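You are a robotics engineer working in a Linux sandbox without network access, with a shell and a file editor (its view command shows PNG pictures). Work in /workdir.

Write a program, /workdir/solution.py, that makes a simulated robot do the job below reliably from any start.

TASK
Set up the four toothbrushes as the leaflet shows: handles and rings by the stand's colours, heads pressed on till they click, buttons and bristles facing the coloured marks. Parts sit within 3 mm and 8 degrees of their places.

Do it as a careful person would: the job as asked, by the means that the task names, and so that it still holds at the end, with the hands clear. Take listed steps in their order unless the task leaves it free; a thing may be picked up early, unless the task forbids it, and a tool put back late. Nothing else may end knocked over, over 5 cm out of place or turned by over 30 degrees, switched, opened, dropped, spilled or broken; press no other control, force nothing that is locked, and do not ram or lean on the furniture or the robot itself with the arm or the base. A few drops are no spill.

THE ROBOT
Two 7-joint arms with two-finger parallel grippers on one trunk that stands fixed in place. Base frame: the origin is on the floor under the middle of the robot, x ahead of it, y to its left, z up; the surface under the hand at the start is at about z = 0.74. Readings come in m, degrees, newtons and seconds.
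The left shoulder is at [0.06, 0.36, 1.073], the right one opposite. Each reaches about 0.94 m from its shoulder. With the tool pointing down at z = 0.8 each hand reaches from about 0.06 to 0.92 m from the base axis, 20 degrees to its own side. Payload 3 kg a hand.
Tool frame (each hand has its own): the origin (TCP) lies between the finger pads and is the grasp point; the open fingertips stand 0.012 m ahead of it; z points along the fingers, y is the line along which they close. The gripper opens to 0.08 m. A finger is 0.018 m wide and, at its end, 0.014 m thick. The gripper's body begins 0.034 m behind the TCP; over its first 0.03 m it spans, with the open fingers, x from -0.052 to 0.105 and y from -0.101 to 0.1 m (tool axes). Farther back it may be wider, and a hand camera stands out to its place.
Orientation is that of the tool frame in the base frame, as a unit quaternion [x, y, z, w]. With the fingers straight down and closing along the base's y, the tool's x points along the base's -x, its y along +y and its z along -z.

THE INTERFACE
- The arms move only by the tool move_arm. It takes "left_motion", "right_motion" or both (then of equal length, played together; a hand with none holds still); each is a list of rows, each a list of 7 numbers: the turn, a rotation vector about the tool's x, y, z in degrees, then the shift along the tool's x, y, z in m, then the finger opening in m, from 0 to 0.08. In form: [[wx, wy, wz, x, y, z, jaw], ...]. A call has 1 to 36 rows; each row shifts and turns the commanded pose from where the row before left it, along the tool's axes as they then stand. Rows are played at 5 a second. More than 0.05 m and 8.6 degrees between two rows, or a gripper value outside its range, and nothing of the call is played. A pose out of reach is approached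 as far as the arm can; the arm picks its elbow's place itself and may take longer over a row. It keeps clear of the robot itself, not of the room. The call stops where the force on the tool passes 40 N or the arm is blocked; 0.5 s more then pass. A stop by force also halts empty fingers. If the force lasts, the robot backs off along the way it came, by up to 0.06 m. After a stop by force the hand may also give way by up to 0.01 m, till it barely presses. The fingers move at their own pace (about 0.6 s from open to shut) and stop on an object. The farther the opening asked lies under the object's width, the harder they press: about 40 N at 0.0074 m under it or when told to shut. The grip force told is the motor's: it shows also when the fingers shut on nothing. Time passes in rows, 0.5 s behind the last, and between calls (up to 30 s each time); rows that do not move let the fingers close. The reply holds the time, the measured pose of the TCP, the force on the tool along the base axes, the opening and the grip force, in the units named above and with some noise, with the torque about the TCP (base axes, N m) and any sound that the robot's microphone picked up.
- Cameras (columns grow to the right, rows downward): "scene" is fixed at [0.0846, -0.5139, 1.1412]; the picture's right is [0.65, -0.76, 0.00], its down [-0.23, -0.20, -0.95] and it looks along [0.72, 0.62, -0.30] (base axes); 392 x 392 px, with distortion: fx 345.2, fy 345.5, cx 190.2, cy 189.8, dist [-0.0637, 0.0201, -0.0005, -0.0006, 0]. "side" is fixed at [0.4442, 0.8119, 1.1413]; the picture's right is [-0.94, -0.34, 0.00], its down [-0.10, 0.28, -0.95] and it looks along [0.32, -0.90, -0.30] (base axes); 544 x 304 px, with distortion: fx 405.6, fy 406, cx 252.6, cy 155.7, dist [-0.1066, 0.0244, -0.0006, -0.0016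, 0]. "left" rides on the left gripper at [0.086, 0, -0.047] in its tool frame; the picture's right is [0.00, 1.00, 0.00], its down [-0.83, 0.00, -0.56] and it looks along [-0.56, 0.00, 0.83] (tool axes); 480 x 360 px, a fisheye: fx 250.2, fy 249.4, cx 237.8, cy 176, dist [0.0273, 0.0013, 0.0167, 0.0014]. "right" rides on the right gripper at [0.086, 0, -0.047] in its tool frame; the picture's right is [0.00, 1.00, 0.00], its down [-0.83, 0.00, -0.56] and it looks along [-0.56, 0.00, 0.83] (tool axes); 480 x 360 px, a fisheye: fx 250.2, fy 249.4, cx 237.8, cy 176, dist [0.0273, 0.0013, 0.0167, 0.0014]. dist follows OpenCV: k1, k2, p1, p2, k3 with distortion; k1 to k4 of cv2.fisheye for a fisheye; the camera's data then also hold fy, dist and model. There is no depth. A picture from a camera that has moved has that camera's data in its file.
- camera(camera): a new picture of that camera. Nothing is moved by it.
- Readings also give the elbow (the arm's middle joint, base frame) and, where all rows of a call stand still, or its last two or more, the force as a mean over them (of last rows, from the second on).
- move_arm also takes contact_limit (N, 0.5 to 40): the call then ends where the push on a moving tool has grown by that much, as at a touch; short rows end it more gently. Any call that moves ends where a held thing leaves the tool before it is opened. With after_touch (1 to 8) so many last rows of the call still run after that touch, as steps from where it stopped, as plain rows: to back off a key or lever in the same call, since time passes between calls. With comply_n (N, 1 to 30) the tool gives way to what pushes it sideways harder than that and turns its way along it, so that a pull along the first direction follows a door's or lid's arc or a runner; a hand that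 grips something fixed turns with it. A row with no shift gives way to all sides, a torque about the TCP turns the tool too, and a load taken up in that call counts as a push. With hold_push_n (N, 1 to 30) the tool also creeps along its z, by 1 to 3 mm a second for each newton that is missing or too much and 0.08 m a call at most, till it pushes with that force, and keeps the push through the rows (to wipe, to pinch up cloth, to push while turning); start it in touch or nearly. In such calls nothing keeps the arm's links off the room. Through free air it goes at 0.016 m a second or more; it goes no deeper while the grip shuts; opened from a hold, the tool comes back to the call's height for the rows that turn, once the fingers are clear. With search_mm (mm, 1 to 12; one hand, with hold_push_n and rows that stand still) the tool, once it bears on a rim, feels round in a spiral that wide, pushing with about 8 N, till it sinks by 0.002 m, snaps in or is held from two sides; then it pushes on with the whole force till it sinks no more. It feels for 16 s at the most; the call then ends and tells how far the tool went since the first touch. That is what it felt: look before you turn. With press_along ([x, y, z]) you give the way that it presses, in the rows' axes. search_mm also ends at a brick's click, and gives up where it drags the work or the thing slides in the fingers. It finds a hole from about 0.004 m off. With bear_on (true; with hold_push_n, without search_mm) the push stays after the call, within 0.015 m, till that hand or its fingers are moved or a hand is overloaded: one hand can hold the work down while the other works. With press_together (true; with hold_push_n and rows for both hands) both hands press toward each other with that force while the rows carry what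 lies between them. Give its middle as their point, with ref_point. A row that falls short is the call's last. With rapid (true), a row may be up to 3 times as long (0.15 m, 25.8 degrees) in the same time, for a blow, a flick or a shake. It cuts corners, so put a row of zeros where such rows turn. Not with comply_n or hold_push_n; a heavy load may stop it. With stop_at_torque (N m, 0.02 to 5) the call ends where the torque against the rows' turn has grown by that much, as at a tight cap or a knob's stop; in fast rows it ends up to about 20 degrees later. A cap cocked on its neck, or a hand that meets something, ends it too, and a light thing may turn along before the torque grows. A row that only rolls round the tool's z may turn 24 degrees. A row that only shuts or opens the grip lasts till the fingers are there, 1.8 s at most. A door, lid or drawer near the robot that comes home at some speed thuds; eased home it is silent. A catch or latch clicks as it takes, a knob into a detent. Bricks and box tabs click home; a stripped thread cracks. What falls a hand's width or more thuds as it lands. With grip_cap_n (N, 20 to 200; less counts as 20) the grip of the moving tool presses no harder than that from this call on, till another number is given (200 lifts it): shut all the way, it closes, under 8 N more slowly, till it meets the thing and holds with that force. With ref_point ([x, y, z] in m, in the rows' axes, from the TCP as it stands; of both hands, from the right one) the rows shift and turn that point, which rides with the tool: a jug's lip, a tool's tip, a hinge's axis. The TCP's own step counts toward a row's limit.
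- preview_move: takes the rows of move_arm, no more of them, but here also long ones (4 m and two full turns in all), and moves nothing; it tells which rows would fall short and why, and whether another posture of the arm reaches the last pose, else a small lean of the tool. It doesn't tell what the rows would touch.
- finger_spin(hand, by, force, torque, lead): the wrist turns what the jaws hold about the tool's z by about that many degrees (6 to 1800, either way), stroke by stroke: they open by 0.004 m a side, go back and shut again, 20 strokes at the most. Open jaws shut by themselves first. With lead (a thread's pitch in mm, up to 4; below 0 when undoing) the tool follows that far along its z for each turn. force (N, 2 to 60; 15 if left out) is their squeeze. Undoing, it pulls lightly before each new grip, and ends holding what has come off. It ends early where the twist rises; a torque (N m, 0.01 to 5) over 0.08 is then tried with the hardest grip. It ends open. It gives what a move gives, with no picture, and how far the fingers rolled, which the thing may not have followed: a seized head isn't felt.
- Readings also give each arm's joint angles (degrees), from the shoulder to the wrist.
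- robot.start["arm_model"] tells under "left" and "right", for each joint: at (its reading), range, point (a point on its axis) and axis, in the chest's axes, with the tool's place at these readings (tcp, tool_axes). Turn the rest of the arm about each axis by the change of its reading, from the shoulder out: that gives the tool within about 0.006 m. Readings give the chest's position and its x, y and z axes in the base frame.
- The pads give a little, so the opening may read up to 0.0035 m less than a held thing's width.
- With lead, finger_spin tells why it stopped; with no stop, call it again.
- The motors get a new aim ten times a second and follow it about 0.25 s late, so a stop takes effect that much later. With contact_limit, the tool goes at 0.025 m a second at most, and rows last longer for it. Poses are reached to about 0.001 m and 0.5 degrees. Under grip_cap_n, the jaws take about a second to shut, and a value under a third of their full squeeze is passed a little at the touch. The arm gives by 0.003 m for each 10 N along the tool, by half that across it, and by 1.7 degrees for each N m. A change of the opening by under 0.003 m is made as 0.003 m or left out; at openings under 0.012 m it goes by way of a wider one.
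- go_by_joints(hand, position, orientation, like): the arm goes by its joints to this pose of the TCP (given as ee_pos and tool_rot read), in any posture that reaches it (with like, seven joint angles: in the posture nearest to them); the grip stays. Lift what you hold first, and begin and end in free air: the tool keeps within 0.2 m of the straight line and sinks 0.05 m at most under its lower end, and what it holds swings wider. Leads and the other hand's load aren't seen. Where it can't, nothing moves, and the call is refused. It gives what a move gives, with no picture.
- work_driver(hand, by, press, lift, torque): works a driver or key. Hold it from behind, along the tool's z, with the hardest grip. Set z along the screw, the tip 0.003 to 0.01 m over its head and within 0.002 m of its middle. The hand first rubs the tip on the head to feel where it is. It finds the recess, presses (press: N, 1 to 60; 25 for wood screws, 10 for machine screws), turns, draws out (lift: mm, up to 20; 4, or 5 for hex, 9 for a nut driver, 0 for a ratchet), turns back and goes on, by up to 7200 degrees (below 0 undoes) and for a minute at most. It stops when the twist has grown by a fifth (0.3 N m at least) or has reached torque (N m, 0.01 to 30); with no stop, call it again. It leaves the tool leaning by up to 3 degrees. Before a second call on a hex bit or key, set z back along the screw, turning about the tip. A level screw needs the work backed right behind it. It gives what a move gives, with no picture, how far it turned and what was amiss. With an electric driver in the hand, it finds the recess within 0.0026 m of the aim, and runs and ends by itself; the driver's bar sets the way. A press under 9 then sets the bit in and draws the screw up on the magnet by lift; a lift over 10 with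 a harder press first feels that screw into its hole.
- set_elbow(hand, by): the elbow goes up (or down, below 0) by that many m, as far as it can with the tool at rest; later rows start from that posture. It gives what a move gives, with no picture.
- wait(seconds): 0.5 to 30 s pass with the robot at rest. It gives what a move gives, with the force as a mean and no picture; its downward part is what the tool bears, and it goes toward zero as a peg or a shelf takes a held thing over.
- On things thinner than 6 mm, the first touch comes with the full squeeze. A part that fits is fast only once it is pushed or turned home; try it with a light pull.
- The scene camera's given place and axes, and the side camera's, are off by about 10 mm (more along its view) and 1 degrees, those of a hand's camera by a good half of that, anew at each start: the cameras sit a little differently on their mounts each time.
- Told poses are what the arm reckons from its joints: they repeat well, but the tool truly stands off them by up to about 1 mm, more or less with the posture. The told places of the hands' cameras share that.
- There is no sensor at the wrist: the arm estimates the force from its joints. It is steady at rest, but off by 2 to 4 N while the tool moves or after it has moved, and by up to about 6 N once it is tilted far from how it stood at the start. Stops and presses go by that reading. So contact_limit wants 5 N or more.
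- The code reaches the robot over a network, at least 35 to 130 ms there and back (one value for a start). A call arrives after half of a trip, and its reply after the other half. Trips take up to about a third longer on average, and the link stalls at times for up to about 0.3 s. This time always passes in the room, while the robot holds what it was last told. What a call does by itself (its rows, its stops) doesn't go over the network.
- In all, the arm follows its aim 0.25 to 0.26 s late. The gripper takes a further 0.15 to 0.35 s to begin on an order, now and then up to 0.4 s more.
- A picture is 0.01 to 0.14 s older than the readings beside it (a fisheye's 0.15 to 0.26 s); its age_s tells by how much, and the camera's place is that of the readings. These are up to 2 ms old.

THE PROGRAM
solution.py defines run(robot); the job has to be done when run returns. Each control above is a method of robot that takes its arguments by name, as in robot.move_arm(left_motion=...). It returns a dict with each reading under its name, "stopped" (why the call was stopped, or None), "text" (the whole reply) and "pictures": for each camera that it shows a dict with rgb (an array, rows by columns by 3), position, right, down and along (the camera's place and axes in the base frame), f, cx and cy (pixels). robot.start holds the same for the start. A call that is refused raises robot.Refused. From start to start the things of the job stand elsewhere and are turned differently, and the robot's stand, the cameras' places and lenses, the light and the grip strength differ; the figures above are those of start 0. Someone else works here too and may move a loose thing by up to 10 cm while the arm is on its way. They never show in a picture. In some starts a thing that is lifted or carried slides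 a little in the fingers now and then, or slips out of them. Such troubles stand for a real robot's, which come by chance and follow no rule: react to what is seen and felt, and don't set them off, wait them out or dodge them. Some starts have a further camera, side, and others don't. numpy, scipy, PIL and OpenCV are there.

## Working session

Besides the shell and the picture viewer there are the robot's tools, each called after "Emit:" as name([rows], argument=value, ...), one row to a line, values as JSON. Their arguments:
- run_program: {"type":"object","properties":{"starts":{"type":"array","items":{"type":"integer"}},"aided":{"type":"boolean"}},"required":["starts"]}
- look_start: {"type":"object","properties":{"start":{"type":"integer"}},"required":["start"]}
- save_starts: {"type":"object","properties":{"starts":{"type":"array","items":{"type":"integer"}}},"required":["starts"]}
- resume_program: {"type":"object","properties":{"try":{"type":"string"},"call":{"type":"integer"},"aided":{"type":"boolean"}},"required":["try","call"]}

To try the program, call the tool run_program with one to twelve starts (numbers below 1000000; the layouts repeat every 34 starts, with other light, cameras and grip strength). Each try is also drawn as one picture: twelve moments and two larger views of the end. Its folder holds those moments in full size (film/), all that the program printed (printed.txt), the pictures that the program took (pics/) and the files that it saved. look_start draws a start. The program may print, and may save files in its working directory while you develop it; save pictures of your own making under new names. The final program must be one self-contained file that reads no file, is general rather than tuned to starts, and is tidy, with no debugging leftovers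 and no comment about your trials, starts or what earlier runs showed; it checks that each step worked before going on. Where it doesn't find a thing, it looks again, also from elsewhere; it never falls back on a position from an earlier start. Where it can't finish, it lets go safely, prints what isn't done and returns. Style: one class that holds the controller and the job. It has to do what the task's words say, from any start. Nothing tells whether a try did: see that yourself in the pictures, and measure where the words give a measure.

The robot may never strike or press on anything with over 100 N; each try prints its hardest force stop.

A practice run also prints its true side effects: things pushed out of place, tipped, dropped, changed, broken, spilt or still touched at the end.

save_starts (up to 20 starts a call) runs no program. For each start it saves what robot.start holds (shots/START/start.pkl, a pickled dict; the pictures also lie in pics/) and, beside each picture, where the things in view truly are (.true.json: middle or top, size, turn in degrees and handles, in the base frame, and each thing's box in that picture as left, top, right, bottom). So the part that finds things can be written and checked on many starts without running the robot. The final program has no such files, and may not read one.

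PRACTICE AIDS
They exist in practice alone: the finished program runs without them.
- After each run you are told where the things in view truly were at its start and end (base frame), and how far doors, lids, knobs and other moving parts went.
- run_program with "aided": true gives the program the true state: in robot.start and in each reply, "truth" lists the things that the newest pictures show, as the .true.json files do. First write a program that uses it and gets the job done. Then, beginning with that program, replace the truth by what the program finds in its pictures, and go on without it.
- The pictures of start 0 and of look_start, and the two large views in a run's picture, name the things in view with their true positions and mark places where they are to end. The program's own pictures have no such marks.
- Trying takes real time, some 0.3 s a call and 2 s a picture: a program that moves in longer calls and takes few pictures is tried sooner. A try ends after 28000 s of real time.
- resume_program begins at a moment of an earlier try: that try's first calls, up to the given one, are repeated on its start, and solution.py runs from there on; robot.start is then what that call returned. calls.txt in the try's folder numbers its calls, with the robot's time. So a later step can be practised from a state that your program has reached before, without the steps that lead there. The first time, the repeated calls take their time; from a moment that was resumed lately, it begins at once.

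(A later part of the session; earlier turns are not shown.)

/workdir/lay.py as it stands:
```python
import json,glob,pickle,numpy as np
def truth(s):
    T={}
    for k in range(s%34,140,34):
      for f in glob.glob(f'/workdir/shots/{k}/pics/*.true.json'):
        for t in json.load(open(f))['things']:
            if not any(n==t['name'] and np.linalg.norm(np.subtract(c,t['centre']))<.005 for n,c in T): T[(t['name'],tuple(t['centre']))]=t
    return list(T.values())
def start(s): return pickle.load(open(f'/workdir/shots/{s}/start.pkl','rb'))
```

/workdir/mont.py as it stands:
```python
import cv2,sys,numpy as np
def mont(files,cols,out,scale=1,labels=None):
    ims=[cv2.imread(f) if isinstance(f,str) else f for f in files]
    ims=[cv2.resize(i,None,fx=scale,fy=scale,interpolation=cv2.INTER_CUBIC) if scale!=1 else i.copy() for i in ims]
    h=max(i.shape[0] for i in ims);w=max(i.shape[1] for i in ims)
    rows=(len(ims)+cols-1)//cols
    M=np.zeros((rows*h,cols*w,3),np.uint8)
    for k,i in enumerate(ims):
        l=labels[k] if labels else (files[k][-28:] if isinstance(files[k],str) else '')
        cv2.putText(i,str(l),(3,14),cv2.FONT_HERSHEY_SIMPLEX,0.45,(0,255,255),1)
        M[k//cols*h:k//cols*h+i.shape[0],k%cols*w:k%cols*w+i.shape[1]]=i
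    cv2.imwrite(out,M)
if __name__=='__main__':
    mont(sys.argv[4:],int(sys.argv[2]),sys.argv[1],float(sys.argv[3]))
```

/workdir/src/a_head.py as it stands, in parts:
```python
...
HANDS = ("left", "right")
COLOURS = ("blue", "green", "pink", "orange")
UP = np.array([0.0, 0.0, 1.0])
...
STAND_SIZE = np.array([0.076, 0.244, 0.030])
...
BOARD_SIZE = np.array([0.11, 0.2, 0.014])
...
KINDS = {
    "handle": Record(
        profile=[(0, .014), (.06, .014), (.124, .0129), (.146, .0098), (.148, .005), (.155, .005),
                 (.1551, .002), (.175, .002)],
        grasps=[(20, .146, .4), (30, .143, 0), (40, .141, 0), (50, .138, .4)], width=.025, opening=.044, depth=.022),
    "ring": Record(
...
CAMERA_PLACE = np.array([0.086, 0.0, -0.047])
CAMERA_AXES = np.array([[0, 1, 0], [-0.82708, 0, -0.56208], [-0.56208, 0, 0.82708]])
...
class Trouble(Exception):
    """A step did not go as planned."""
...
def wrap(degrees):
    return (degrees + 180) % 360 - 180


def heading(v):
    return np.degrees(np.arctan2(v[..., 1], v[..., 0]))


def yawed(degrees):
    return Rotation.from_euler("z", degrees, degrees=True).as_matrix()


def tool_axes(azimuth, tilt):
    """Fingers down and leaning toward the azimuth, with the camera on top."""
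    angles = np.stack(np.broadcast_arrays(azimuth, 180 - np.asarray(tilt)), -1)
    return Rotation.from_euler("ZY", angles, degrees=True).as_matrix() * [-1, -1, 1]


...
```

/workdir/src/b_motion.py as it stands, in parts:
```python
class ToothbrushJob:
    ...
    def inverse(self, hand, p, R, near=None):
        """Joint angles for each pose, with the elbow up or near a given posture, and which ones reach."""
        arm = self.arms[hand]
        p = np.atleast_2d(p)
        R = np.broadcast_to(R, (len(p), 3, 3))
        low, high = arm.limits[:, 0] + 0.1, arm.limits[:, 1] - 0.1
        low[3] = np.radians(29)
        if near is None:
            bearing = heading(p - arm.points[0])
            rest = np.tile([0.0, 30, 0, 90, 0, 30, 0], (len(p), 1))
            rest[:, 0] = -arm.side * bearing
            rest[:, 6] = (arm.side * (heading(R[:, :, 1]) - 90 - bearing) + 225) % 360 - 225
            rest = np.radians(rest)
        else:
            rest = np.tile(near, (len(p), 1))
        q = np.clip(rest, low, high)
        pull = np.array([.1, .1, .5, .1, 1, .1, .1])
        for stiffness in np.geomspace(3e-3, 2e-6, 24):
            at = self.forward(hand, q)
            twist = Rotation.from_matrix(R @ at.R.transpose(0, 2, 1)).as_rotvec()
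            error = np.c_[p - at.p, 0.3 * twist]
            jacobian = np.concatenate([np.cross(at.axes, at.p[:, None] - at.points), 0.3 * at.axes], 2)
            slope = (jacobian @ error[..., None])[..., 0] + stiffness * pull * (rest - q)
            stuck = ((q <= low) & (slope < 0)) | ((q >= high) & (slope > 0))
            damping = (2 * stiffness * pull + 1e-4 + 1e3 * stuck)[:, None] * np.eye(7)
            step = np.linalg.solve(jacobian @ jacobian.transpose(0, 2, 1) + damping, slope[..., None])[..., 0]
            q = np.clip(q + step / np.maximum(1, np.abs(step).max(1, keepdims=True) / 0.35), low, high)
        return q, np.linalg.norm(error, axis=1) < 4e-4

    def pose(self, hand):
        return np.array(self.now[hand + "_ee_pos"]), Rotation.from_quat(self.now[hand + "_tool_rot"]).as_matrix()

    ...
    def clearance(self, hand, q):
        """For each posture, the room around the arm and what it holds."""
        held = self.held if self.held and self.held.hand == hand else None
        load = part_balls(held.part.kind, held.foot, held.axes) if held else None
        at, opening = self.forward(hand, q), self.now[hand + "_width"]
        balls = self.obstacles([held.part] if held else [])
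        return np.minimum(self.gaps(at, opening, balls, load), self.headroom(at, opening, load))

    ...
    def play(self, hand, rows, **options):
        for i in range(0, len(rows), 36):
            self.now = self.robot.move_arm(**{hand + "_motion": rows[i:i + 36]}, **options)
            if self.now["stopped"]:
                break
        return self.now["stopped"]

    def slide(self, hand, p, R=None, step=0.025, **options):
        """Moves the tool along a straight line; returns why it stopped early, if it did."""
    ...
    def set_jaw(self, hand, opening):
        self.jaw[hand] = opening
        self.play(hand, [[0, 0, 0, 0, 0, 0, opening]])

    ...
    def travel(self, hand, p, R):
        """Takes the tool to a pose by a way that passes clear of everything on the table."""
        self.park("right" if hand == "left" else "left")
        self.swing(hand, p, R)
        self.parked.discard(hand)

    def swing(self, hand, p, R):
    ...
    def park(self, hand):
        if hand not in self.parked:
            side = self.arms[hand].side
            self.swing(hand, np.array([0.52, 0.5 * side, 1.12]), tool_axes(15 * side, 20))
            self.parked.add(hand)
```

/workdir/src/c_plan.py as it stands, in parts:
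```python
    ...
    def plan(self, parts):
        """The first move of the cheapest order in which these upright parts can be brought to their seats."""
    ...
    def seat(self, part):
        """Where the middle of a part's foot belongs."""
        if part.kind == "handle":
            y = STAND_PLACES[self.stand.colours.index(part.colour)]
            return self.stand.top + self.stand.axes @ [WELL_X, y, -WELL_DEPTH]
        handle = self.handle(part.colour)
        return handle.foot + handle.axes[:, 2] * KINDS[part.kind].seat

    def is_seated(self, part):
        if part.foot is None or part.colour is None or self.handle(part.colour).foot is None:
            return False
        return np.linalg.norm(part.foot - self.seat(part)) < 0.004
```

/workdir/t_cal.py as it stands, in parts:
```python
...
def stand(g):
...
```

```bash
cd /workdir; cat > src/e_job.py <<'E'
    # ------------------------------------------------------------------ handling

    def hover(self, hand, p, R, rise):
        """Goes above and behind a pose, from where the camera looks straight down at it; gives the rise."""
        behind = -(R @ CAMERA_PLACE) * [1, 1, 0]
        for extra, share in sorted(((e, s) for e in np.arange(0, .2, .02) for s in (1, .5, 0)),
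                                   key=lambda option: option[0] + 0.08 * (1 - option[1])):
            above = p + (rise + extra) * UP
            q, reached = self.inverse(hand, np.linspace(above + share * behind, above, 5), R)
            if reached.all() and self.clearance(hand, q).min() > 0.009:
                self.travel(hand, above + share * behind, R)
                return rise + extra
        raise Trouble("there is no room above a place")

    def descend(self, hand, p, R, entry, beyond=0.0, limit=7):
        """Lowers the tool to a pose, steering until it is `entry` above it; gives the height that remains."""
        for height in (entry + 0.008, entry + 0.003, entry + 0.0015):
            if self.slide(hand, p + height * UP, R, step=0.005, contact_limit=limit):
                return self.pose(hand)[0][2] - p[2]
        self.slide(hand, p - beyond * UP, R, step=0.003, contact_limit=limit)
        return self.pose(hand)[0][2] - p[2]

    def pick(self, move):
        part, hand, shape = move.part, move.hand, KINDS[move.part.kind]
        R = tool_axes(move.pick, move.tilt)
        entry = max(shape.profile[-1][0] - move.height + 0.015, 0.012)
        self.set_jaw(hand, shape.opening)
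        rise = self.hover(hand, part.foot + move.height * UP, R, max(entry + 0.015, 0.05))
        self.examine(hand, part)
        grasp = part.foot + move.height * UP
        self.slide(hand, grasp + rise * UP, R)
        if self.descend(hand, grasp, R, 0.003) > 0.002:
            self.slide(hand, grasp + rise * UP, R)
            raise Trouble(f"something is in the way of the {part.kind}")
        self.note("open", hand, part)
        self.set_jaw(hand, 0.0)
        p, R = self.pose(hand)
        self.held = Record(hand=hand, part=part, foot=(part.foot - p) @ R * [1, 0, 1], axes=R.T @ part.axes)
        self.note("shut", hand, part)
        self.check_hold()
        self.slide(hand, p + (0.003 if move.in_place else shape.depth + 0.01) * UP, step=0.006)
        self.note("lifted", hand, part)
        self.check_hold()

    def check_hold(self):
        held = self.held
        if self.now[held.hand + "_width"] < KINDS[held.part.kind].width / 2:
            self.held = None
            raise Trouble(f"the {held.part.kind} is not in the fingers")

    def tool_for(self, foot, facing):
        """The tool's pose that stands the held part upright at a place."""
        R = yawed(facing) @ self.held.axes.T
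        return foot - R @ self.held.foot, R

    def put(self, move):
        part, hand, shape = move.part, move.hand, KINDS[move.part.kind]
        facing = heading(part.axes[:, 0]) + move.put - move.pick
        entry = shape.depth if move.to_seat else 0.0
        if move.in_place:
            p, R = self.tool_for(part.foot, facing)
            self.slide(hand, p + 0.003 * UP, R)
            self.slide(hand, p - 0.001 * UP, R, step=0.002, contact_limit=7)
        else:
            rise = self.hover(hand, *self.tool_for(move.foot, facing), entry + 0.02)
            self.check_hold()
            self.examine_seat(hand, part, move.to_seat)
            p, R = self.tool_for(self.seat(part) if move.to_seat else move.foot, facing)
            self.slide(hand, p + rise * UP, R)
            for dx, dy in [(0, 0)] + [(r * np.cos(a), r * np.sin(a)) for r in (.001, .002) for a in np.arange(6) * np.pi / 3]:
                left = self.descend(hand, p + [dx, dy, 0], R, entry, 0.001)
                self.note(f"down {dx * 1e3:.1f} {dy * 1e3:.1f} left {left * 1e3:.1f}", hand, part)
                if left < entry - 0.005 or not move.to_seat:
                    break
                self.slide(hand, p + (entry + 0.012) * UP, R)
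            else:
                raise Trouble(f"the {part.kind} does not go in")
            if move.to_seat and part.kind == "head":
                self.press(hand)
        self.release(hand)

    def press(self, hand):
        R = self.pose(hand)[1]
        for force in (15, 22, 30):
            self.play(hand, [[0, 0, 0, 0, 0, 0, 0]] * 8, hold_push_n=force, press_along=(-UP @ R).tolist())
            self.note(f"press {force}", hand, self.held.part)
            if "snap" in self.now["text"]:
                break
        self.slide(hand, self.pose(hand)[0] + force * 0.00022 * UP)
        self.note("eased", hand, self.held.part)

    def release(self, hand):
        part, shape = self.held.part, KINDS[self.held.part.kind]
        p, R = self.pose(hand)
        part.foot, part.axes = p + R @ self.held.foot, yawed(heading(R @ self.held.axes[:, 0]))
        self.held = None
        self.set_jaw(hand, shape.opening)
        top = part.foot[2] + shape.profile[-1][0] if part.kind != "ring" else part.foot[2] + shape.depth
        self.slide(hand, p + (top + 0.028 - p[2]) * UP, step=0.012)
        self.note("released", hand, part)

    def is_done(self, part):
        askew = abs(wrap(heading(part.axes[:, 0]) - heading(self.stand.axes[:, 0])))
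        return self.is_seated(part) and (part.kind != "handle" or askew < 3.5)

    def run(self):
        self.survey()
        for kind in KINDS:
            for _ in range(10):
                waiting = [part for part in self.parts if part.kind == kind and not self.is_done(part)]
                if not waiting:
                    break
                try:
                    move = self.plan(waiting)
                    print(move.part.colour, kind, move.hand, move.tilt, round(move.pick), round(move.put), "seat" if move.to_seat else "spare")
                    self.pick(move)
                    self.put(move)
                except Trouble as trouble:
                    print("TROUBLE", trouble)
                    self.recover()
        for hand in HANDS:
            self.park(hand)


def run(robot):
    ToothbrushJob(robot).run()
E
cat > src/z_aided.py <<'E'


import pickle, traceback
class Dev(ToothbrushJob):
    log=[]
    def shot(self,cam,tag,wait=True):
        if wait: self.now=self.robot.wait(seconds=.5)
        L=self.robot.camera(camera=cam); P=dict(L['pictures'][cam]); P['png']=cv2.imencode('.png',P.pop('rgb'))[1]
        self.log.append(dict(tag=tag,cam=cam,pic=P,truth=L.get('truth'),now={k:v for k,v in self.now.items() if k not in('pictures','truth','text')},
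            held=self.held and dict(kind=self.held.part.kind,colour=self.held.part.colour,foot=self.held.foot,axes=self.held.axes)))
        return L['truth']
    def true_pose(self,T,part):
        n={'handle':f'{part.colour} toothbrush handle','ring':f'{part.colour} marker ring','head':'brush head'}[part.kind]
        T=[t for t in T if t['name']==n]
        if not T: return None
        ref=part.foot
        if self.held and self.held.part is part:
            p,R=self.pose(self.held.hand); ref=p+R@self.held.foot
        t=min(T,key=lambda t:np.linalg.norm(np.array(t['centre'])-ref-[0,0,.036]))
        A=yawed(t['yaw']-90); t['foot']=np.r_[t['centre'][:2],t['foot_top_z'][0]]-(A[:,0]*.0023 if part.kind=='head' else 0); t['A']=A; t['off']=t['foot']-ref
        return t
    def absorb(self,T):
        for t in T:
            n=t['name']; c=np.array(t['centre']); A=yawed(t['yaw']-90)
            if 'stand' in n: self.stand=Record(top=np.r_[c[:2],.77],axes=A,size=STAND_SIZE,colours=list(COLOURS))
            elif 'board' in n: self.board=Record(top=np.r_[c[:2],.754],axes=A,size=BOARD_SIZE)
            elif 'leaf' not in n:
                k='handle' if 'handle' in n else 'ring' if 'ring' in n else 'head'
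                f=np.r_[c[:2],t['foot_top_z'][0]]-(A[:,0]*.0023 if k=='head' else 0); col=n.split()[0] if k!='head' else None
                old=[p for p in self.parts if p.kind==k and (p.colour==col if col else np.linalg.norm(p.foot-f)<.02)]
                if not old and k=='head' and sum(p.kind==k for p in self.parts)==4: old=[min((p for p in self.parts if p.kind==k and not self.is_seated(p)),key=lambda p:np.linalg.norm(p.foot-f),default=None)]
                if old and old[0] is None: continue
                if old:
                    if self.held and old[0] is self.held.part: continue
                    if np.linalg.norm(old[0].foot-f)>.005 or t['tilt']>3: print('   MOVED',n,(f-old[0].foot).round(3),t['tilt'])
                    old[0].foot,old[0].axes,old[0].tilt=f,A,t['tilt']
                else: self.parts.append(Record(kind=k,colour=col,foot=f,axes=A,tilt=t['tilt']))
    def survey(self):
        self.absorb(self.robot.start['truth'])
        for h in HANDS: self.slide(h,np.array([.55,.33*self.arms[h].side,1.13]))
        self.parked=set(HANDS)
        for h in HANDS:
            sd=self.arms[h].side
            for p,az,t in (((.62,.1,1.13),-20,0),((.72,.1,1.05),-20,0)):
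                pass
            self.swing(h,np.array([.62,.3*sd,1.1]),tool_axes(0,30)); self.absorb(self.shot(h,'survey'))
            self.swing(h,np.array([.68,.15*sd,1.1]),tool_axes(-20*sd,35)); self.absorb(self.shot(h,'survey'))
            S=self.stand.top
            for d,a,t in ((.3,-20,35),(.3,5,45),(.3,-40,45),(.36,-20,20)):
                R=tool_axes(a*sd,t); p=S-R@CAMERA_AXES[2]*d-R@CAMERA_PLACE
                try: self.swing(h,p,R); self.absorb(self.shot(h,'cal'))
                except Trouble as e: print('cal',e)
            self.parked.discard(h); self.park(h)
        for p,c in zip(sorted([p for p in self.parts if p.kind=='head'],key=lambda p:-p.foot[1]),COLOURS): p.colour=c
    def examine(self,hand,part):
        before=part.foot; self.absorb(self.shot(hand,'over '+part.kind+' '+part.colour))
        if np.linalg.norm(part.foot-before)>.005: raise Trouble('moved')
    def examine_seat(self,hand,part,seat):
        T=self.shot(hand,'seat '+part.kind+' '+part.colour); self.absorb(T); t=self.true_pose(T,part)
        if t: print('    held',(t['off']*1e3).round(),t['yaw'],t['tilt'],self.now[hand+'_width'])
    def note(self,tag,hand,part):
        L=self.now; extra=[l[:100] for l in L['text'].split('\n') if l.startswith(('heard','stopped','out of'))]
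        s=''
        if tag in('open','lifted','released'):
            T=self.shot(hand,tag+' '+part.kind+' '+part.colour); t=self.true_pose(T,part)
            if t: s=f"true {(t['off']*1e3).round()} yaw {t['yaw']} tilt {t['tilt']}"
            if tag=='released': self.absorb(T)
        print('   ',tag,L['time_s'],L[hand+'_ee_pos'],'F',L[hand+'_force'],'w',L[hand+'_width'],L[hand+'_grasp_force'],'q',[round(v) for v in L[hand+'_joint angles']],extra or '',s)
    def recover(self):
        if self.held: print('STILL HELD'); raise SystemExit
        for c in ('scene','left','right'): self.absorb(self.shot(c,'trouble'))
        if any(p.tilt>20 for p in self.parts): print('LYING',[(p.kind,p.colour,p.foot,p.tilt) for p in self.parts if p.tilt>20]); self.parts=[p for p in self.parts if p.tilt<=20]; raise SystemExit
def run(robot):
    J=Dev(robot)
    try: J.run()
    except SystemExit: pass
    except Exception: traceback.print_exc(file=__import__('sys').stdout)
    pickle.dump(J.log,open('log.pkl','wb'))
    print('.\n'*12)
E
cat src/a_head.py src/b_motion.py src/c_plan.py src/e_job.py src/z_aided.py > solution.py; python3 -c "import solution"
```

```text
(no output)
```

Emit:
run_program(starts=[0], aided=true)

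```text
start 0: the program ran to its end; ended at 193 s after 159 calls; force stops 0; side effects: tb handle green is still touched; picture: runs/011_start0/film.png
truly, at the start (base frame, m): blue toothbrush handle middle [0.681, 0.164, 0.828], turned -33.0 degrees; blue marker ring middle [0.695, -0.275, 0.768], turned -100.0 degrees; green toothbrush handle middle [0.697, 0.306, 0.828], turned -131.0 degrees; green marker ring middle [0.713, -0.177, 0.768], turned -100.0 degrees; pink toothbrush handle middle [0.753, 0.385, 0.828], turned -74.0 degrees; pink marker ring middle [0.686, -0.324, 0.768], turned -100.0 degrees; orange toothbrush handle middle [0.754, 0.312, 0.828], turned -130.0 degrees; orange marker ring middle [0.704, -0.226, 0.768], turned -100.0 degrees; brush head middle [0.767, -0.186, 0.79], turned -120.0 degrees; brush head middle [0.758, -0.236, 0.79], turned -85.0 degrees; brush head middle [0.749, -0.285, 0.79], turned -100.0 degrees; brush head middle [0.74, -0.335, 0.79], turned -70.0 degrees; brush head board middle [0.727, -0.255, 0.754], turned -100.0 degrees; toothbrush charging stand middle [0.778, 0.05, 0.755], turned -90.0 degrees
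truly, at the end (base frame, m): blue toothbrush handle middle [0.681, 0.164, 0.828], turned -33.0 degrees; blue marker ring middle [0.695, -0.275, 0.768], turned -100.0 degrees; green toothbrush handle middle [0.783, 0.082, 0.866], turned -89.0 degrees; green marker ring middle [0.713, -0.177, 0.768], turned -100.0 degrees; pink toothbrush handle middle [0.786, 0.021, 0.836], turned -90.0 degrees; pink marker ring middle [0.686, -0.324, 0.768], turned -100.0 degrees; orange toothbrush handle middle [0.754, 0.312, 0.828], turned -130.0 degrees; orange marker ring middle [0.704, -0.226, 0.768], turned -100.0 degrees; brush head middle [0.767, -0.186, 0.79], turned -120.0 degrees; brush head middle [0.758, -0.236, 0.79], turned -85.0 degrees; brush head middle [0.749, -0.285, 0.79], turned -100.0 degrees; brush head middle [0.74, -0.335, 0.79], turned -70.0 degrees; toothbrush charging stand middle [0.778, 0.05, 0.755], turned -90.0 degrees; leaflet middle [1.028, 0.008, 0.873], turned -106.0 degrees; brush head board middle [0.727, -0.255, 0.754], turned -100.0 degrees
16, -160] ['stopped in row 3 (left hand): the force on the tool changed by as much as was asked; the commanded p'] 
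    down -0.5 0.9 left 24.0 151.6 [0.7856, 0.0796, 0.9149] F [1.2, 0.6, 0.6] w 0.0227 40.2 q [26, 40, -5, 94, -10, 17, -159] ['stopped in row 3 (left hand): the force on the tool changed by as much as was asked; the commanded p'] 
    down -1.0 0.0 left 23.8 156.2 [0.7852, 0.0795, 0.9147] F [1.5, -0.4, -0.4] w 0.0227 39.9 q [26, 40, -6, 94, -10, 17, -158] ['stopped in row 4 (left hand): the force on the tool changed by as much as was asked; the commanded p'] 
    down -0.5 -0.9 left 23.7 161.0 [0.7859, 0.0776, 0.9146] F [1.6, -0.4, 0.3] w 0.0227 39.8 q [25, 40, -5, 94, -11, 16, -157] ['stopped in row 3 (left hand): the force on the tool changed by as much as was asked; the commanded p'] 
    down 0.5 -0.9 left 23.8 165.4 [0.7866, 0.078, 0.9147] F [0.9, 1.5, -0.7] w 0.0227 39.6 q [24, 41, -4, 93, -11, 17, -158] ['stopped in row 4 (left hand): the force on the tool changed by as much as was asked; the commanded p'] 
    down 2.0 0.0 left 23.9 169.9 [0.7879, 0.0788, 0.9148] F [1.6, 0.1, 0.2] w 0.0227 40.0 q [24, 41, -4, 93, -12, 18, -157] ['stopped in row 3 (left hand): the force on the tool changed by as much as was asked; the commanded p'] 
    down 1.0 1.7 left 24.1 174.3 [0.7866, 0.0809, 0.915] F [0.7, -0.5, 1.0] w 0.0227 40.4 q [24, 40, -4, 94, -12, 17, -157] ['stopped in row 3 (left hand): the force on the tool changed by as much as was asked; the commanded p'] 
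    down -1.0 1.7 left 23.9 178.9 [0.785, 0.0802, 0.9148] F [0.4, 0.7, -2.1] w 0.0227 39.7 q [24, 40, -4, 94, -14, 17, -155] ['stopped in row 3 (left hand): the force on the tool changed by as much as was asked; the commanded p'] 
    down -2.0 0.0 left 24.0 183.3 [0.7838, 0.0789, 0.9149] F [0.3, 0.7, -0.1] w 0.0227 40.1 q [24, 40, -3, 94, -14, 16, -155] ['stopped in row 3 (left hand): the force on the tool changed by as much as was asked; the commanded p'] 
    down -1.0 -1.7 left 23.7 187.7 [0.7857, 0.0774, 0.9146] F [1.4, 0.5, 0.5] w 0.0227 40.7 q [24, 40, -4, 93, -15, 17, -154] ['stopped in row 3 (left hand): the force on the tool changed by as much as was asked; the commanded p'] 
    down 1.0 -1.7 left 23.7 192.1 [0.7876, 0.0772, 0.9146] F [1.3, 0.7, 0.5] w 0.0227 39.7 q [23, 41, -2, 93, -15, 17, -155] ['stopped in row 3 (left hand): the force on the tool changed by as much as was asked; the commanded p'] 
TROUBLE the handle does not go in
STILL HELD
.
.
.
.
.
.
.
.
.
.
.
.
```

```bash
cd /workdir; cut -c1-190 runs/011_start0/printed.txt | head -16; cat > dv.py <<'E'
import pickle,cv2,sys,glob,numpy as np
from mont import mont
def load(run):
    L=pickle.load(open(glob.glob(f'/workdir/runs/{run}*/log.pkl')[0] if not run.endswith('pkl') else run,'rb'))
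    for e in L: e['pic']['rgb']=cv2.imdecode(e['pic']['png'],1)
    return L
if __name__=='__main__':
    L=load(sys.argv[1]); sel=sys.argv[2]
    idx=eval(sel) if sel[0] in '[r(' and sel[:2]!='ri' and sel[:3]!='rel' else [i for i,e in enumerate(L) if sel in e['tag']]
    mont([L[i]['pic']['rgb'][...,::-1].copy() for i in idx],int(sys.argv[3]),'v/a.png',float(sys.argv[4]),labels=[f"{i} {L[i]['tag']}" for i in idx]); print(len(L))
E
python3 dv.py 011_start0 'range(12,21)' 3 1
```

```text
pink handle left 40 -40 -56 seat
    open 73.6 [0.7529, 0.3857, 0.8811] F [1.1, -1.3, -0.5] w 0.044 0.1 q [-65, 65, 62, 109, -58, 18, -199]  true [0. 0. 0.] yaw -74.0 tilt 0
    shut 76.3 [0.753, 0.3859, 0.8812] F [1.7, -0.9, -0.6] w 0.024 40.3 q [-65, 66, 62, 108, -57, 19, -200]  
    lifted 78.1 [0.7531, 0.3855, 0.9128] F [1.1, 0.0, -3.3] w 0.024 39.5 q [-67, 64, 66, 110, -55, 21, -200]  true [ 1. -0.  1.] yaw -74.0 tilt 0
    held [ 1. -0. -0.] -91.0 0 0.024
    down 0.0 0.0 left -0.1 94.3 [0.7861, 0.022, 0.8891] F [1.0, 0.0, 1.0] w 0.024 40.0 q [-17, 65, 51, 85, -43, 19, -197]  
    released 97.2 [0.7864, 0.0223, 0.9512] F [0.3, -1.3, -2.4] w 0.044 0.1 q [-20, 60, 56, 87, -41, 23, -197]  true [-0. -1.  0.] yaw -90.0 tilt 0
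green handle left 30 -50 -10 seat
    open 116.2 [0.6967, 0.3061, 0.8829] F [0.8, -0.7, 0.1] w 0.044 0.0 q [-28, 30, 33, 120, 27, 17, 103]  true [0. 0. 0.] yaw -131.0 tilt 0
    shut 118.5 [0.6965, 0.306, 0.8829] F [0.3, -1.1, 0.2] w 0.0238 39.6 q [-28, 30, 33, 120, 27, 17, 103]  
    lifted 120.2 [0.697, 0.306, 0.9151] F [0.8, -0.7, -3.0] w 0.0238 40.4 q [-28, 25, 33, 121, 28, 20, 104]  true [-1. -1. -0.] yaw -131.0 tilt 1
    held [ 1.  2. -2.] -89.0 2 0.0227
    down 0.0 0.0 left 23.9 138.3 [0.7863, 0.0797, 0.9148] F [1.0, -0.4, 0.0] w 0.0227 40.1 q [27, 40, -6, 94, -8, 17, -160] ['stopped in row 3 (left hand): the force on the tool changed by a
    down 1.0 0.0 left 23.9 142.6 [0.7874, 0.0794, 0.9148] F [1.1, 1.2, -1.2] w 0.0227 39.9 q [26, 41, -6, 93, -8, 17, -160] ['stopped in row 3 (left hand): the force on the tool changed by a
    down 0.5 0.9 left 23.9 146.8 [0.7867, 0.08, 0.9148] F [1.2, 0.4, -1.3] w 0.0227 40.1 q [26, 40, -5, 94, -9, 16, -160] ['stopped in row 3 (left hand): the force on the tool changed by as 
    down -0.5 0.9 left 24.0 151.6 [0.7856, 0.0796, 0.9149] F [1.2, 0.6, 0.6] w 0.0227 40.2 q [26, 40, -5, 94, -10, 17, -159] ['stopped in row 3 (left hand): the force on the tool changed by 
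21
```

View /workdir/v/a.png

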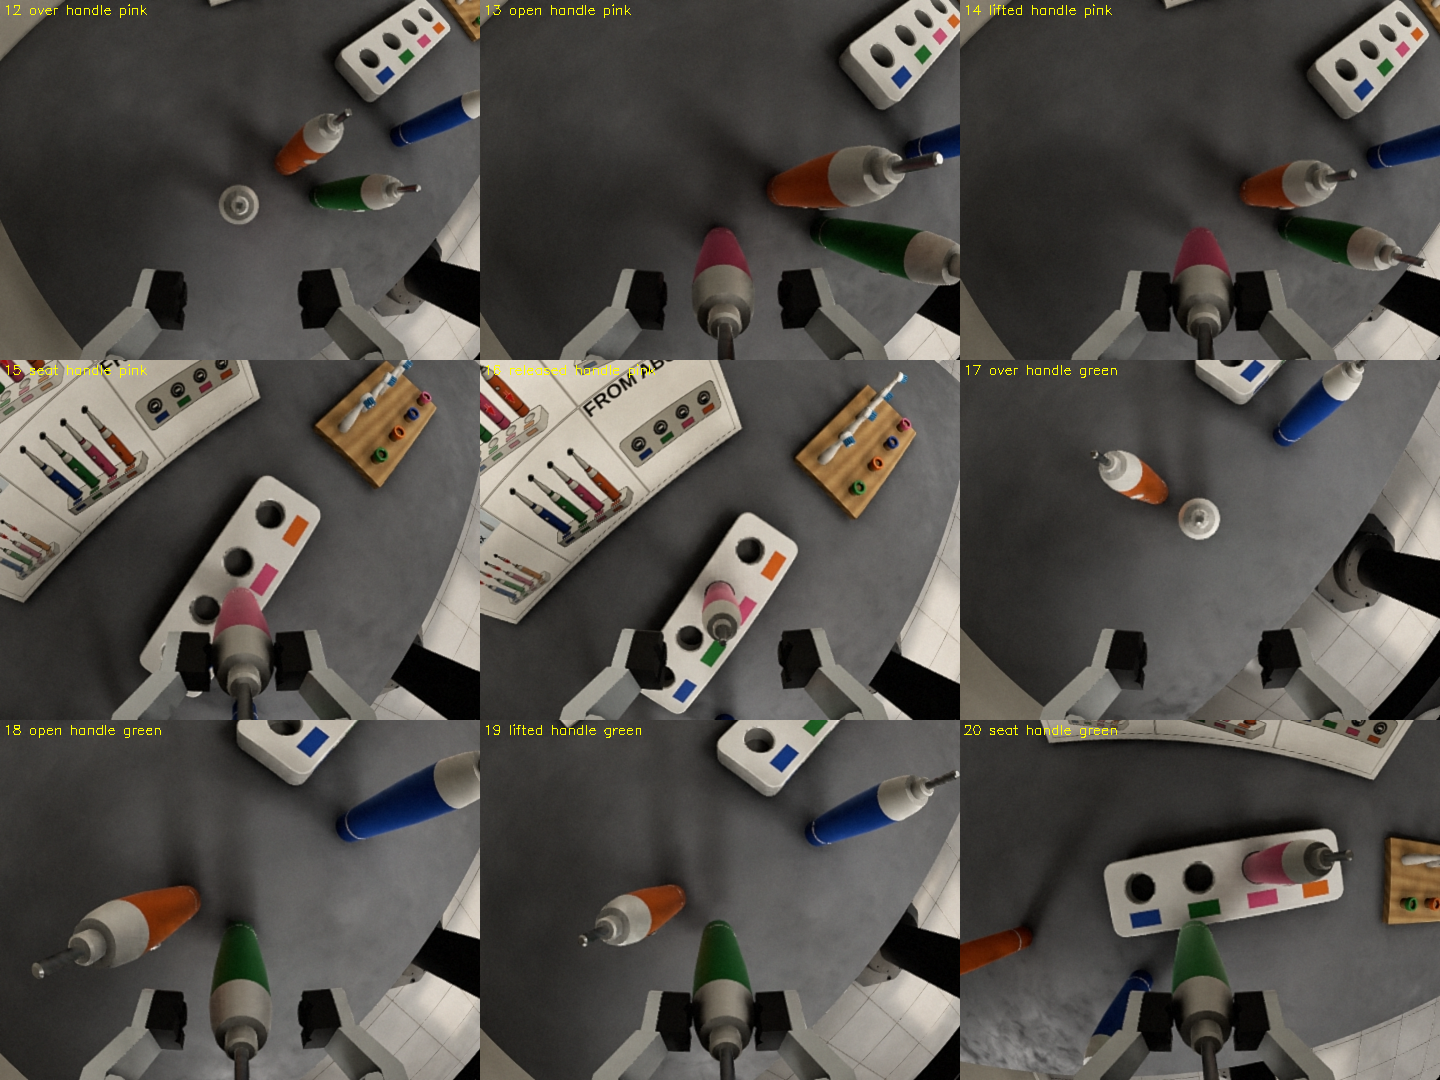

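```bash
cd /workdir; python3 - <<'E'
s=open('src/a_head.py').read()
s=s.replace("grasps=[(20, .146, .4), (30, .143, 0), (40, .141, 0), (50, .138, .4)]","grasps=[(20, .145, 2), (30, .141, 1), (40, .140, .7), (40, .133, 0), (50, .132, .2)]")
open('src/a_head.py','w').write(s)
s=open('src/b_motion.py').read()
s=s.replace("- 90 - bearing) + 225) % 360 - 225","- 90 - bearing) + 290) % 360 - 290")
open('src/b_motion.py','w').write(s)
E
(python3 src/t_plan.py 0 1 2 3 > /tmp/p1.txt &  python3 src/t_plan.py 4 5 6 7 > /tmp/p2.txt; wait); cut -d'|' -f1 /tmp/p1.txt /tmp/p2.txt
cat src/a_head.py src/b_motion.py src/c_plan.py src/e_job.py src/z_aided.py > solution.py
```

```text
0 12 pL40>-40/-56(3.4) gL40>-56/-14(4.1) bL40>16/-41(3.1) oL40>-25/15(3.9) 
1 12 gL40>-44/4(3.2) pR40>60/35(3.4) oR40>19/41(2.9) bL40>-16/-40(2.8) 
2 12 pL40>46/24(3.8) gL40>-36/-14(3.5) bL40>-50/-54(3.4) oR40>19/56(3.7) 
3 12 oL40>-30/-30(2.7) pL40>-5/-40(3.0) gL40>-34/-6(4.5) bL40>-64/-61(3.5) 
4 12 pL40>-30/-26(2.7) gL40>-24/-16(2.8) bL40>-41/-49(3.1) oR40>31/14(3.4) 
5 13 oR40>40/20(3.0) pL40>-19/-66(3.6) gL40>-35/-15(6.2) gL40=-45/-15(3.1) bL40>-35/-55(3.1) 
6 16 oL40>-30/15(3.6) pL40>-14/-56(3.0) bL40>25/-20(2.6) gL50~5/5(9.9) gL40>-25/0(5.0) 
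7 12 gL40>-34/10(3.2) pR40>46/39(3.3) bL40>20/-40(2.9) oL40>-26/16(3.7) 
```

Emit:
run_program(starts=[0,3,6], aided=true)

```text
start 0: the program ran to its end; ended at 121 s after 89 calls; force stops 0; side effects: tb handle green is still touched; picture: runs/012_start0/film.png
truly, at the start (base frame, m): blue toothbrush handle middle [0.681, 0.164, 0.828], turned -33.0 degrees; blue marker ring middle [0.695, -0.275, 0.768], turned -100.0 degrees; green toothbrush handle middle [0.697, 0.306, 0.828], turned -131.0 degrees; green marker ring middle [0.713, -0.177, 0.768], turned -100.0 degrees; pink toothbrush handle middle [0.753, 0.385, 0.828], turned -74.0 degrees; pink marker ring middle [0.686, -0.324, 0.768], turned -100.0 degrees; orange toothbrush handle middle [0.754, 0.312, 0.828], turned -130.0 degrees; orange marker ring middle [0.704, -0.226, 0.768], turned -100.0 degrees; brush head middle [0.767, -0.186, 0.79], turned -120.0 degrees; brush head middle [0.758, -0.236, 0.79], turned -85.0 degrees; brush head middle [0.749, -0.285, 0.79], turned -100.0 degrees; brush head middle [0.74, -0.335, 0.79], turned -70.0 degrees; brush head board middle [0.727, -0.255, 0.754], turned -100.0 degrees; toothbrush charging stand middle [0.778, 0.05, 0.755], turned -90.0 degrees
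truly, at the end (base frame, m): blue toothbrush handle middle [0.681, 0.164, 0.828], turned -33.0 degrees; blue marker ring middle [0.695, -0.275, 0.768], turned -100.0 degrees; green toothbrush handle middle [0.697, 0.305, 0.86], turned -131.0 degrees; green marker ring middle [0.713, -0.177, 0.768], turned -100.0 degrees; pink toothbrush handle middle [0.786, 0.02, 0.836], turned -90.0 degrees; pink marker ring middle [0.686, -0.324, 0.768], turned -100.0 degrees; orange toothbrush handle middle [0.754, 0.312, 0.828], turned -130.0 degrees; orange marker ring middle [0.704, -0.226, 0.768], turned -100.0 degrees; brush head middle [0.767, -0.186, 0.79], turned -120.0 degrees; brush head middle [0.758, -0.236, 0.79], turned -85.0 degrees; brush head middle [0.749, -0.285, 0.79], turned -100.0 degrees; brush head middle [0.74, -0.335, 0.79], turned -70.0 degrees; toothbrush charging stand middle [0.778, 0.05, 0.755], turned -90.0 degrees; leaflet middle [1.028, 0.008, 0.873], turned -106.0 degrees
pink handle left 40 -40 -56 seat
    open 76.2 [0.7531, 0.385, 0.8726] F [0.1, -0.5, -1.0] w 0.044 0.2 q [-65, 67, 62, 108, -59, 19, -199]  true [0. 0. 0.] yaw -74.0 tilt 0
    shut 79.0 [0.7528, 0.3855, 0.8727] F [0.4, -0.5, -1.0] w 0.0245 40.2 q [-65, 67, 62, 108, -59, 19, -199]  
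    lifted 80.8 [0.7523, 0.3859, 0.9047] F [1.6, -0.9, -4.1] w 0.0245 40.0 q [-67, 65, 66, 109, -58, 22, -199]  true [ 0. -0.  0.] yaw -74.0 tilt 0
    held [-1. -0. -0.] -90.0 0 0.0245
    down 0.0 0.0 left 0.1 97.0 [0.7857, 0.0214, 0.8808] F [-0.2, -0.1, -0.3] w 0.0245 40.3 q [-17, 66, 51, 85, -44, 18, -197]  
    released 99.7 [0.7849, 0.0209, 0.9512] F [0.7, -0.4, -1.6] w 0.0435 0.1 q [-20, 60, 56, 87, -42, 23, -197]  true [ 1. -1. -0.] yaw -90.0 tilt 0
green handle left 40 -56 -14 seat
    open 115.1 [0.697, 0.3063, 0.8728] F [0.3, -1.1, -0.4] w 0.0435 0.1 q [-73, 86, 76, 115, -78, 38, -202]  true [0. 0. 0.] yaw -131.0 tilt 0
    shut 117.8 [0.697, 0.3063, 0.8728] F [0.1, -1.2, -0.6] w 0.0248 39.8 q [-73, 86, 76, 115, -78, 38, -202]  
    lifted 119.6 [0.6967, 0.3064, 0.9048] F [0.3, -0.4, -2.5] w 0.0248 39.9 q [-74, 84, 79, 116, -75, 39, -201]  true [ 1. -1.  0.] yaw -131.0 tilt 0
TROUBLE there is no free way
STILL HELD
.
.
.
.
.
.
.
.
.
.
.
.

start 3: the program ran to its end; ended at 565 s after 487 calls; force stops 0; side effects: none; picture: runs/012_start3/film.png
truly, at the start (base frame, m): blue toothbrush handle middle [0.594, 0.117, 0.828], turned -93.0 degrees; blue marker ring middle [0.747, -0.338, 0.768], turned -70.0 degrees; green toothbrush handle middle [0.937, 0.234, 0.828], turned -118.0 degrees; green marker ring middle [0.712, -0.244, 0.768], turned -70.0 degrees; pink toothbrush handle middle [0.789, 0.302, 0.828], turned -55.0 degrees; pink marker ring middle [0.764, -0.385, 0.768], turned -70.0 degrees; orange toothbrush handle middle [0.83, 0.155, 0.828], turned -91.0 degrees; orange marker ring middle [0.73, -0.291, 0.768], turned -70.0 degrees; brush head middle [0.763, -0.225, 0.79], turned -90.0 degrees; brush head middle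 [0.781, -0.272, 0.79], turned -55.0 degrees; brush head middle [0.798, -0.319, 0.79], turned -70.0 degrees; brush head middle [0.816, -0.367, 0.79], turned -40.0 degrees; toothbrush charging stand middle [0.778, -0.05, 0.755], turned -90.0 degrees
truly, at the end (base frame, m): blue toothbrush handle middle [0.787, 0.037, 0.835], turned -89.0 degrees; blue marker ring middle [0.787, 0.037, 0.9], turned -81.0 degrees; green toothbrush handle middle [0.787, -0.021, 0.835], turned -90.0 degrees; green marker ring middle [0.786, -0.021, 0.9], turned -38.0 degrees; pink toothbrush handle middle [0.786, -0.079, 0.835], turned -90.0 degrees; pink marker ring middle [0.786, -0.079, 0.9], turned -78.0 degrees; orange toothbrush handle middle [0.786, -0.137, 0.835], turned -88.0 degrees; orange marker ring middle [0.786, -0.137, 0.9], turned -65.0 degrees; brush head middle [0.763, -0.224, 0.79], turned -90.0 degrees; brush head middle [0.785, -0.021, 0.94], turned -88.0 degrees; brush head middle [0.798, -0.319, 0.79], turned -70.0 degrees; brush head middle [0.816, -0.366, 0.79], turned -40.0 degrees
21. -39.] yaw -88.0 tilt 0
    shut 505.8 [0.7245, -0.0421, 0.9942] F [1.0, 2.1, 0.3] w 0.0 24.8 q [29, 33, 2, 94, -5, 23, -174]  
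TROUBLE the head is not in the fingers
   MOVED brush head [-0.017  0.046  0.   ] 0
   MOVED brush head [ 0.017 -0.046  0.   ] 0
   MOVED brush head [-0.017  0.046  0.   ] 0
   MOVED brush head [ 0.017 -0.046  0.   ] 0
   MOVED brush head [-0.017  0.046  0.   ] 0
   MOVED brush head [ 0.017 -0.046  0.   ] 0
blue head left 30 -29 -31 seat
   MOVED brush head [-0.017  0.046  0.   ] 0
   MOVED brush head [ 0.017 -0.046  0.   ] 0
    open 520.8 [0.7239, -0.0417, 0.9941] F [0.9, 2.7, 1.0] w 0.0339 0.0 q [31, 33, 1, 94, -4, 23, -175]  true [ 63.  21. -39.] yaw -88.0 tilt 0
    shut 523.3 [0.7239, -0.0417, 0.9942] F [0.9, 2.8, 1.0] w 0.0 25.3 q [31, 33, 1, 94, -4, 23, -175]  
TROUBLE the head is not in the fingers
   MOVED brush head [-0.017  0.046  0.   ] 0
   MOVED brush head [ 0.017 -0.046  0.   ] 0
   MOVED brush head [-0.017  0.046  0.   ] 0
   MOVED brush head [ 0.017 -0.046  0.   ] 0
   MOVED brush head [-0.017  0.046  0.   ] 0
   MOVED brush head [ 0.017 -0.046  0.   ] 0
blue head left 30 -29 -31 seat
   MOVED brush head [-0.017  0.046  0.   ] 0
   MOVED brush head [ 0.017 -0.046  0.   ] 0
    open 538.4 [0.7244, -0.0413, 0.995] F [1.4, 1.1, -0.5] w 0.0339 0.0 q [30, 33, 1, 94, -4, 24, -175]  true [ 63.  21. -39.] yaw -88.0 tilt 0
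    shut 540.8 [0.7244, -0.0413, 0.995] F [0.8, 2.2, 0.5] w 0.0 24.8 q [31, 33, 1, 94, -4, 24, -174]  
TROUBLE the head is not in the fingers
   MOVED brush head [-0.017  0.046  0.   ] 0
   MOVED brush head [ 0.017 -0.046  0.   ] 0
   MOVED brush head [-0.017  0.046  0.   ] 0
   MOVED brush head [ 0.017 -0.046  0.   ] 0
   MOVED brush head [-0.017  0.046  0.   ] 0
   MOVED brush head [ 0.017 -0.046  0.   ] 0
blue head left 30 -29 -31 seat
   MOVED brush head [-0.017  0.046  0.   ] 0
   MOVED brush head [ 0.017 -0.046  0.   ] 0
    open 555.7 [0.7249, -0.0416, 0.9933] F [0.7, 1.3, -0.6] w 0.0339 0.1 q [30, 33, 1, 94, -4, 23, -174]  true [ 63.  21. -39.] yaw -88.0 tilt 0
    shut 558.0 [0.7248, -0.0416, 0.9932] F [0.7, 1.3, -0.5] w 0.0 25.1 q [30, 33, 1, 94, -4, 23, -174]  
TROUBLE the head is not in the fingers
   MOVED brush head [-0.017  0.046  0.   ] 0
   MOVED brush head [ 0.017 -0.046  0.   ] 0
   MOVED brush head [-0.017  0.046  0.   ] 0
   MOVED brush head [ 0.017 -0.046  0.   ] 0
   MOVED brush head [-0.017  0.046  0.   ] 0
   MOVED brush head [ 0.017 -0.046  0.   ] 0
.
.
.
.
.
.
.
.
.
.
.
.

start 6: the program ran to its end; ended at 592 s after 453 calls; force stops 0; side effects: none; picture: runs/012_start6/film.png
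truly, at the start (base frame, m): blue toothbrush handle middle [0.774, 0.297, 0.828], turned -45.0 degrees; blue marker ring middle [0.737, -0.255, 0.768], turned -77.0 degrees; green toothbrush handle middle [0.98, 0.417, 0.828], turned -115.0 degrees; green marker ring middle [0.714, -0.158, 0.768], turned -77.0 degrees; pink toothbrush handle middle [0.785, 0.387, 0.828], turned -48.0 degrees; pink marker ring middle [0.749, -0.304, 0.768], turned -77.0 degrees; orange toothbrush handle middle [0.722, 0.228, 0.828], turned -135.0 degrees; orange marker ring middle [0.726, -0.206, 0.768], turned -77.0 degrees; brush head middle [0.767, -0.145, 0.79], turned -97.0 degrees; brush head middle [0.779, -0.194, 0.79], turned -62.0 degrees; brush head middle [0.79, -0.242, 0.79], turned -77.0 degrees; brush head middle [0.802, -0.292, 0.79], turned -47.0 degrees; toothbrush charging stand middle [0.828, 0.1, 0.755], turned -90.0 degrees; brush head board middle [0.759, -0.224, 0.754], turned -77.0 degrees
truly, at the end (base frame, m): blue toothbrush handle middle [0.836, 0.186, 0.835], turned -91.0 degrees; blue marker ring middle [0.836, 0.186, 0.9], turned -56.0 degrees; green toothbrush handle middle [0.837, 0.129, 0.835], turned -89.0 degrees; green marker ring middle [0.836, 0.129, 0.9], turned -56.0 degrees; pink toothbrush handle middle [0.837, 0.071, 0.835], turned -90.0 degrees; pink marker ring middle [0.837, 0.071, 0.9], turned -76.0 degrees; orange toothbrush handle middle [0.837, 0.012, 0.835], turned -90.0 degrees; orange marker ring middle [0.837, 0.013, 0.9], turned -69.0 degrees; brush head middle [0.656, -0.003, 0.79], turned -79.0 degrees; brush head middle [0.754, 0.008, 0.747], turned -52.0 degrees; brush head middle [0.835, 0.129, 0.94], turned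 -90.0 degrees; brush head middle [0.835, 0.012, 0.94], turned -89.0 degrees; toothbrush charging stand middle [0.828, 0.1, 0.755], turned -90.0 degrees; leaflet middle [1.062, 0.065, 0.873], turned -96.0 degrees; brush head board middle [0.69, -0.076, 0.754], turned -45.0 degrees
8] 0
   MOVED brush head [ 0.098  0.012 -0.018] 94
   MOVED brush head [-0.027 -0.083  0.018] 0
    released 517.9 [0.7171, -0.0208, 0.861] F [0.0, -1.1, -2.2] w 0.0336 0.0 q [50, 44, -25, 100, -8, 15, -132]  true [ 11. -53.  -8.] yaw -43.0 tilt 0
green head left 30 1 -46 seat
   MOVED brush head [-0.07   0.071  0.   ] 0
   MOVED brush head [ 0.098  0.012 -0.018] 94
   MOVED brush head [-0.027 -0.083  0.018] 0
    open 538.3 [0.7278, -0.0742, 0.8054] F [1.2, -2.6, -0.9] w 0.0348 0.0 q [53, 60, -24, 80, -2, 20, -133]  true [0. 0. 0.] yaw -43.0 tilt 0
    shut 541.1 [0.728, -0.074, 0.8055] F [1.2, -2.8, -1.3] w 0.0086 24.4 q [53, 60, -24, 80, -2, 20, -133]  
    lifted 542.7 [0.7281, -0.074, 0.8339] F [0.7, -2.5, -2.1] w 0.0086 25.1 q [53, 56, -24, 82, -3, 22, -133]  true [-0.  1. -0.] yaw -43.0 tilt 0
   MOVED brush head [0.017 0.154 0.   ] 0
    held [ 0.  0. -0.] -90.0 0 0.0086
    down 0.0 0.0 left 6.5 561.8 [0.8357, 0.1286, 0.962] F [0.2, -2.6, -0.7] w 0.0086 25.4 q [-19, 54, 47, 80, -31, 34, -199] ['stopped in row 7 (left hand): the force on the tool changed by as much as was asked; the commanded p'] 
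    press 15 564.0 [0.8366, 0.1286, 0.9595] F [-1.4, -1.8, 14.9] w 0.0086 25.2 q [-19, 54, 46, 80, -31, 33, -199]  
    press 22 566.2 [0.8369, 0.1291, 0.9553] F [-0.2, -1.9, 21.9] w 0.0084 24.9 q [-19, 55, 46, 80, -31, 32, -199] ['heard: snap'] 
    eased 567.2 [0.8364, 0.1285, 0.9552] F [-0.1, -0.6, 15.4] w 0.0086 24.6 q [-19, 55, 46, 80, -31, 33, -199]  
   MOVED brush head [-0.134  0.239  0.   ] 0
   MOVED brush head [ 0.098  0.012 -0.018] 94
    released 570.5 [0.8356, 0.1286, 0.9924] F [1.7, -0.9, -1.7] w 0.0336 0.0 q [-20, 52, 48, 79, -30, 37, -199]  true [-0.  1.  0.] yaw -90.0 tilt 0
blue head left 30 -25 -25 seat
   MOVED brush head [-0.098 -0.012  0.018] 0
   MOVED brush head [ 0.098  0.012 -0.018] 94
    open 585.7 [0.801, 0.1653, 0.9936] F [1.5, -2.3, -1.2] w 0.0336 0.1 q [7, 31, 9, 97, 3, 23, -195]  true [ 36. -36. -39.] yaw -90.0 tilt 0
    shut 588.3 [0.801, 0.1654, 0.9937] F [1.3, -1.8, -1.2] w 0.0 19.4 q [7, 31, 9, 97, 3, 23, -195]  
TROUBLE the head is not in the fingers
   MOVED brush head [-0.098 -0.012  0.018] 0
   MOVED brush head [ 0.098  0.012 -0.018] 94
   MOVED brush head [-0.098 -0.012  0.018] 0
   MOVED brush head [ 0.098  0.012 -0.018] 94
   MOVED brush head [-0.098 -0.012  0.018] 0
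   MOVED brush head [ 0.098  0.012 -0.018] 94
LYING [('head', 'pink', array([0.75581242, 0.00941602, 0.736     ]), 94)]
.
.
.
.
.
.
.
.
.
.
.
.
```

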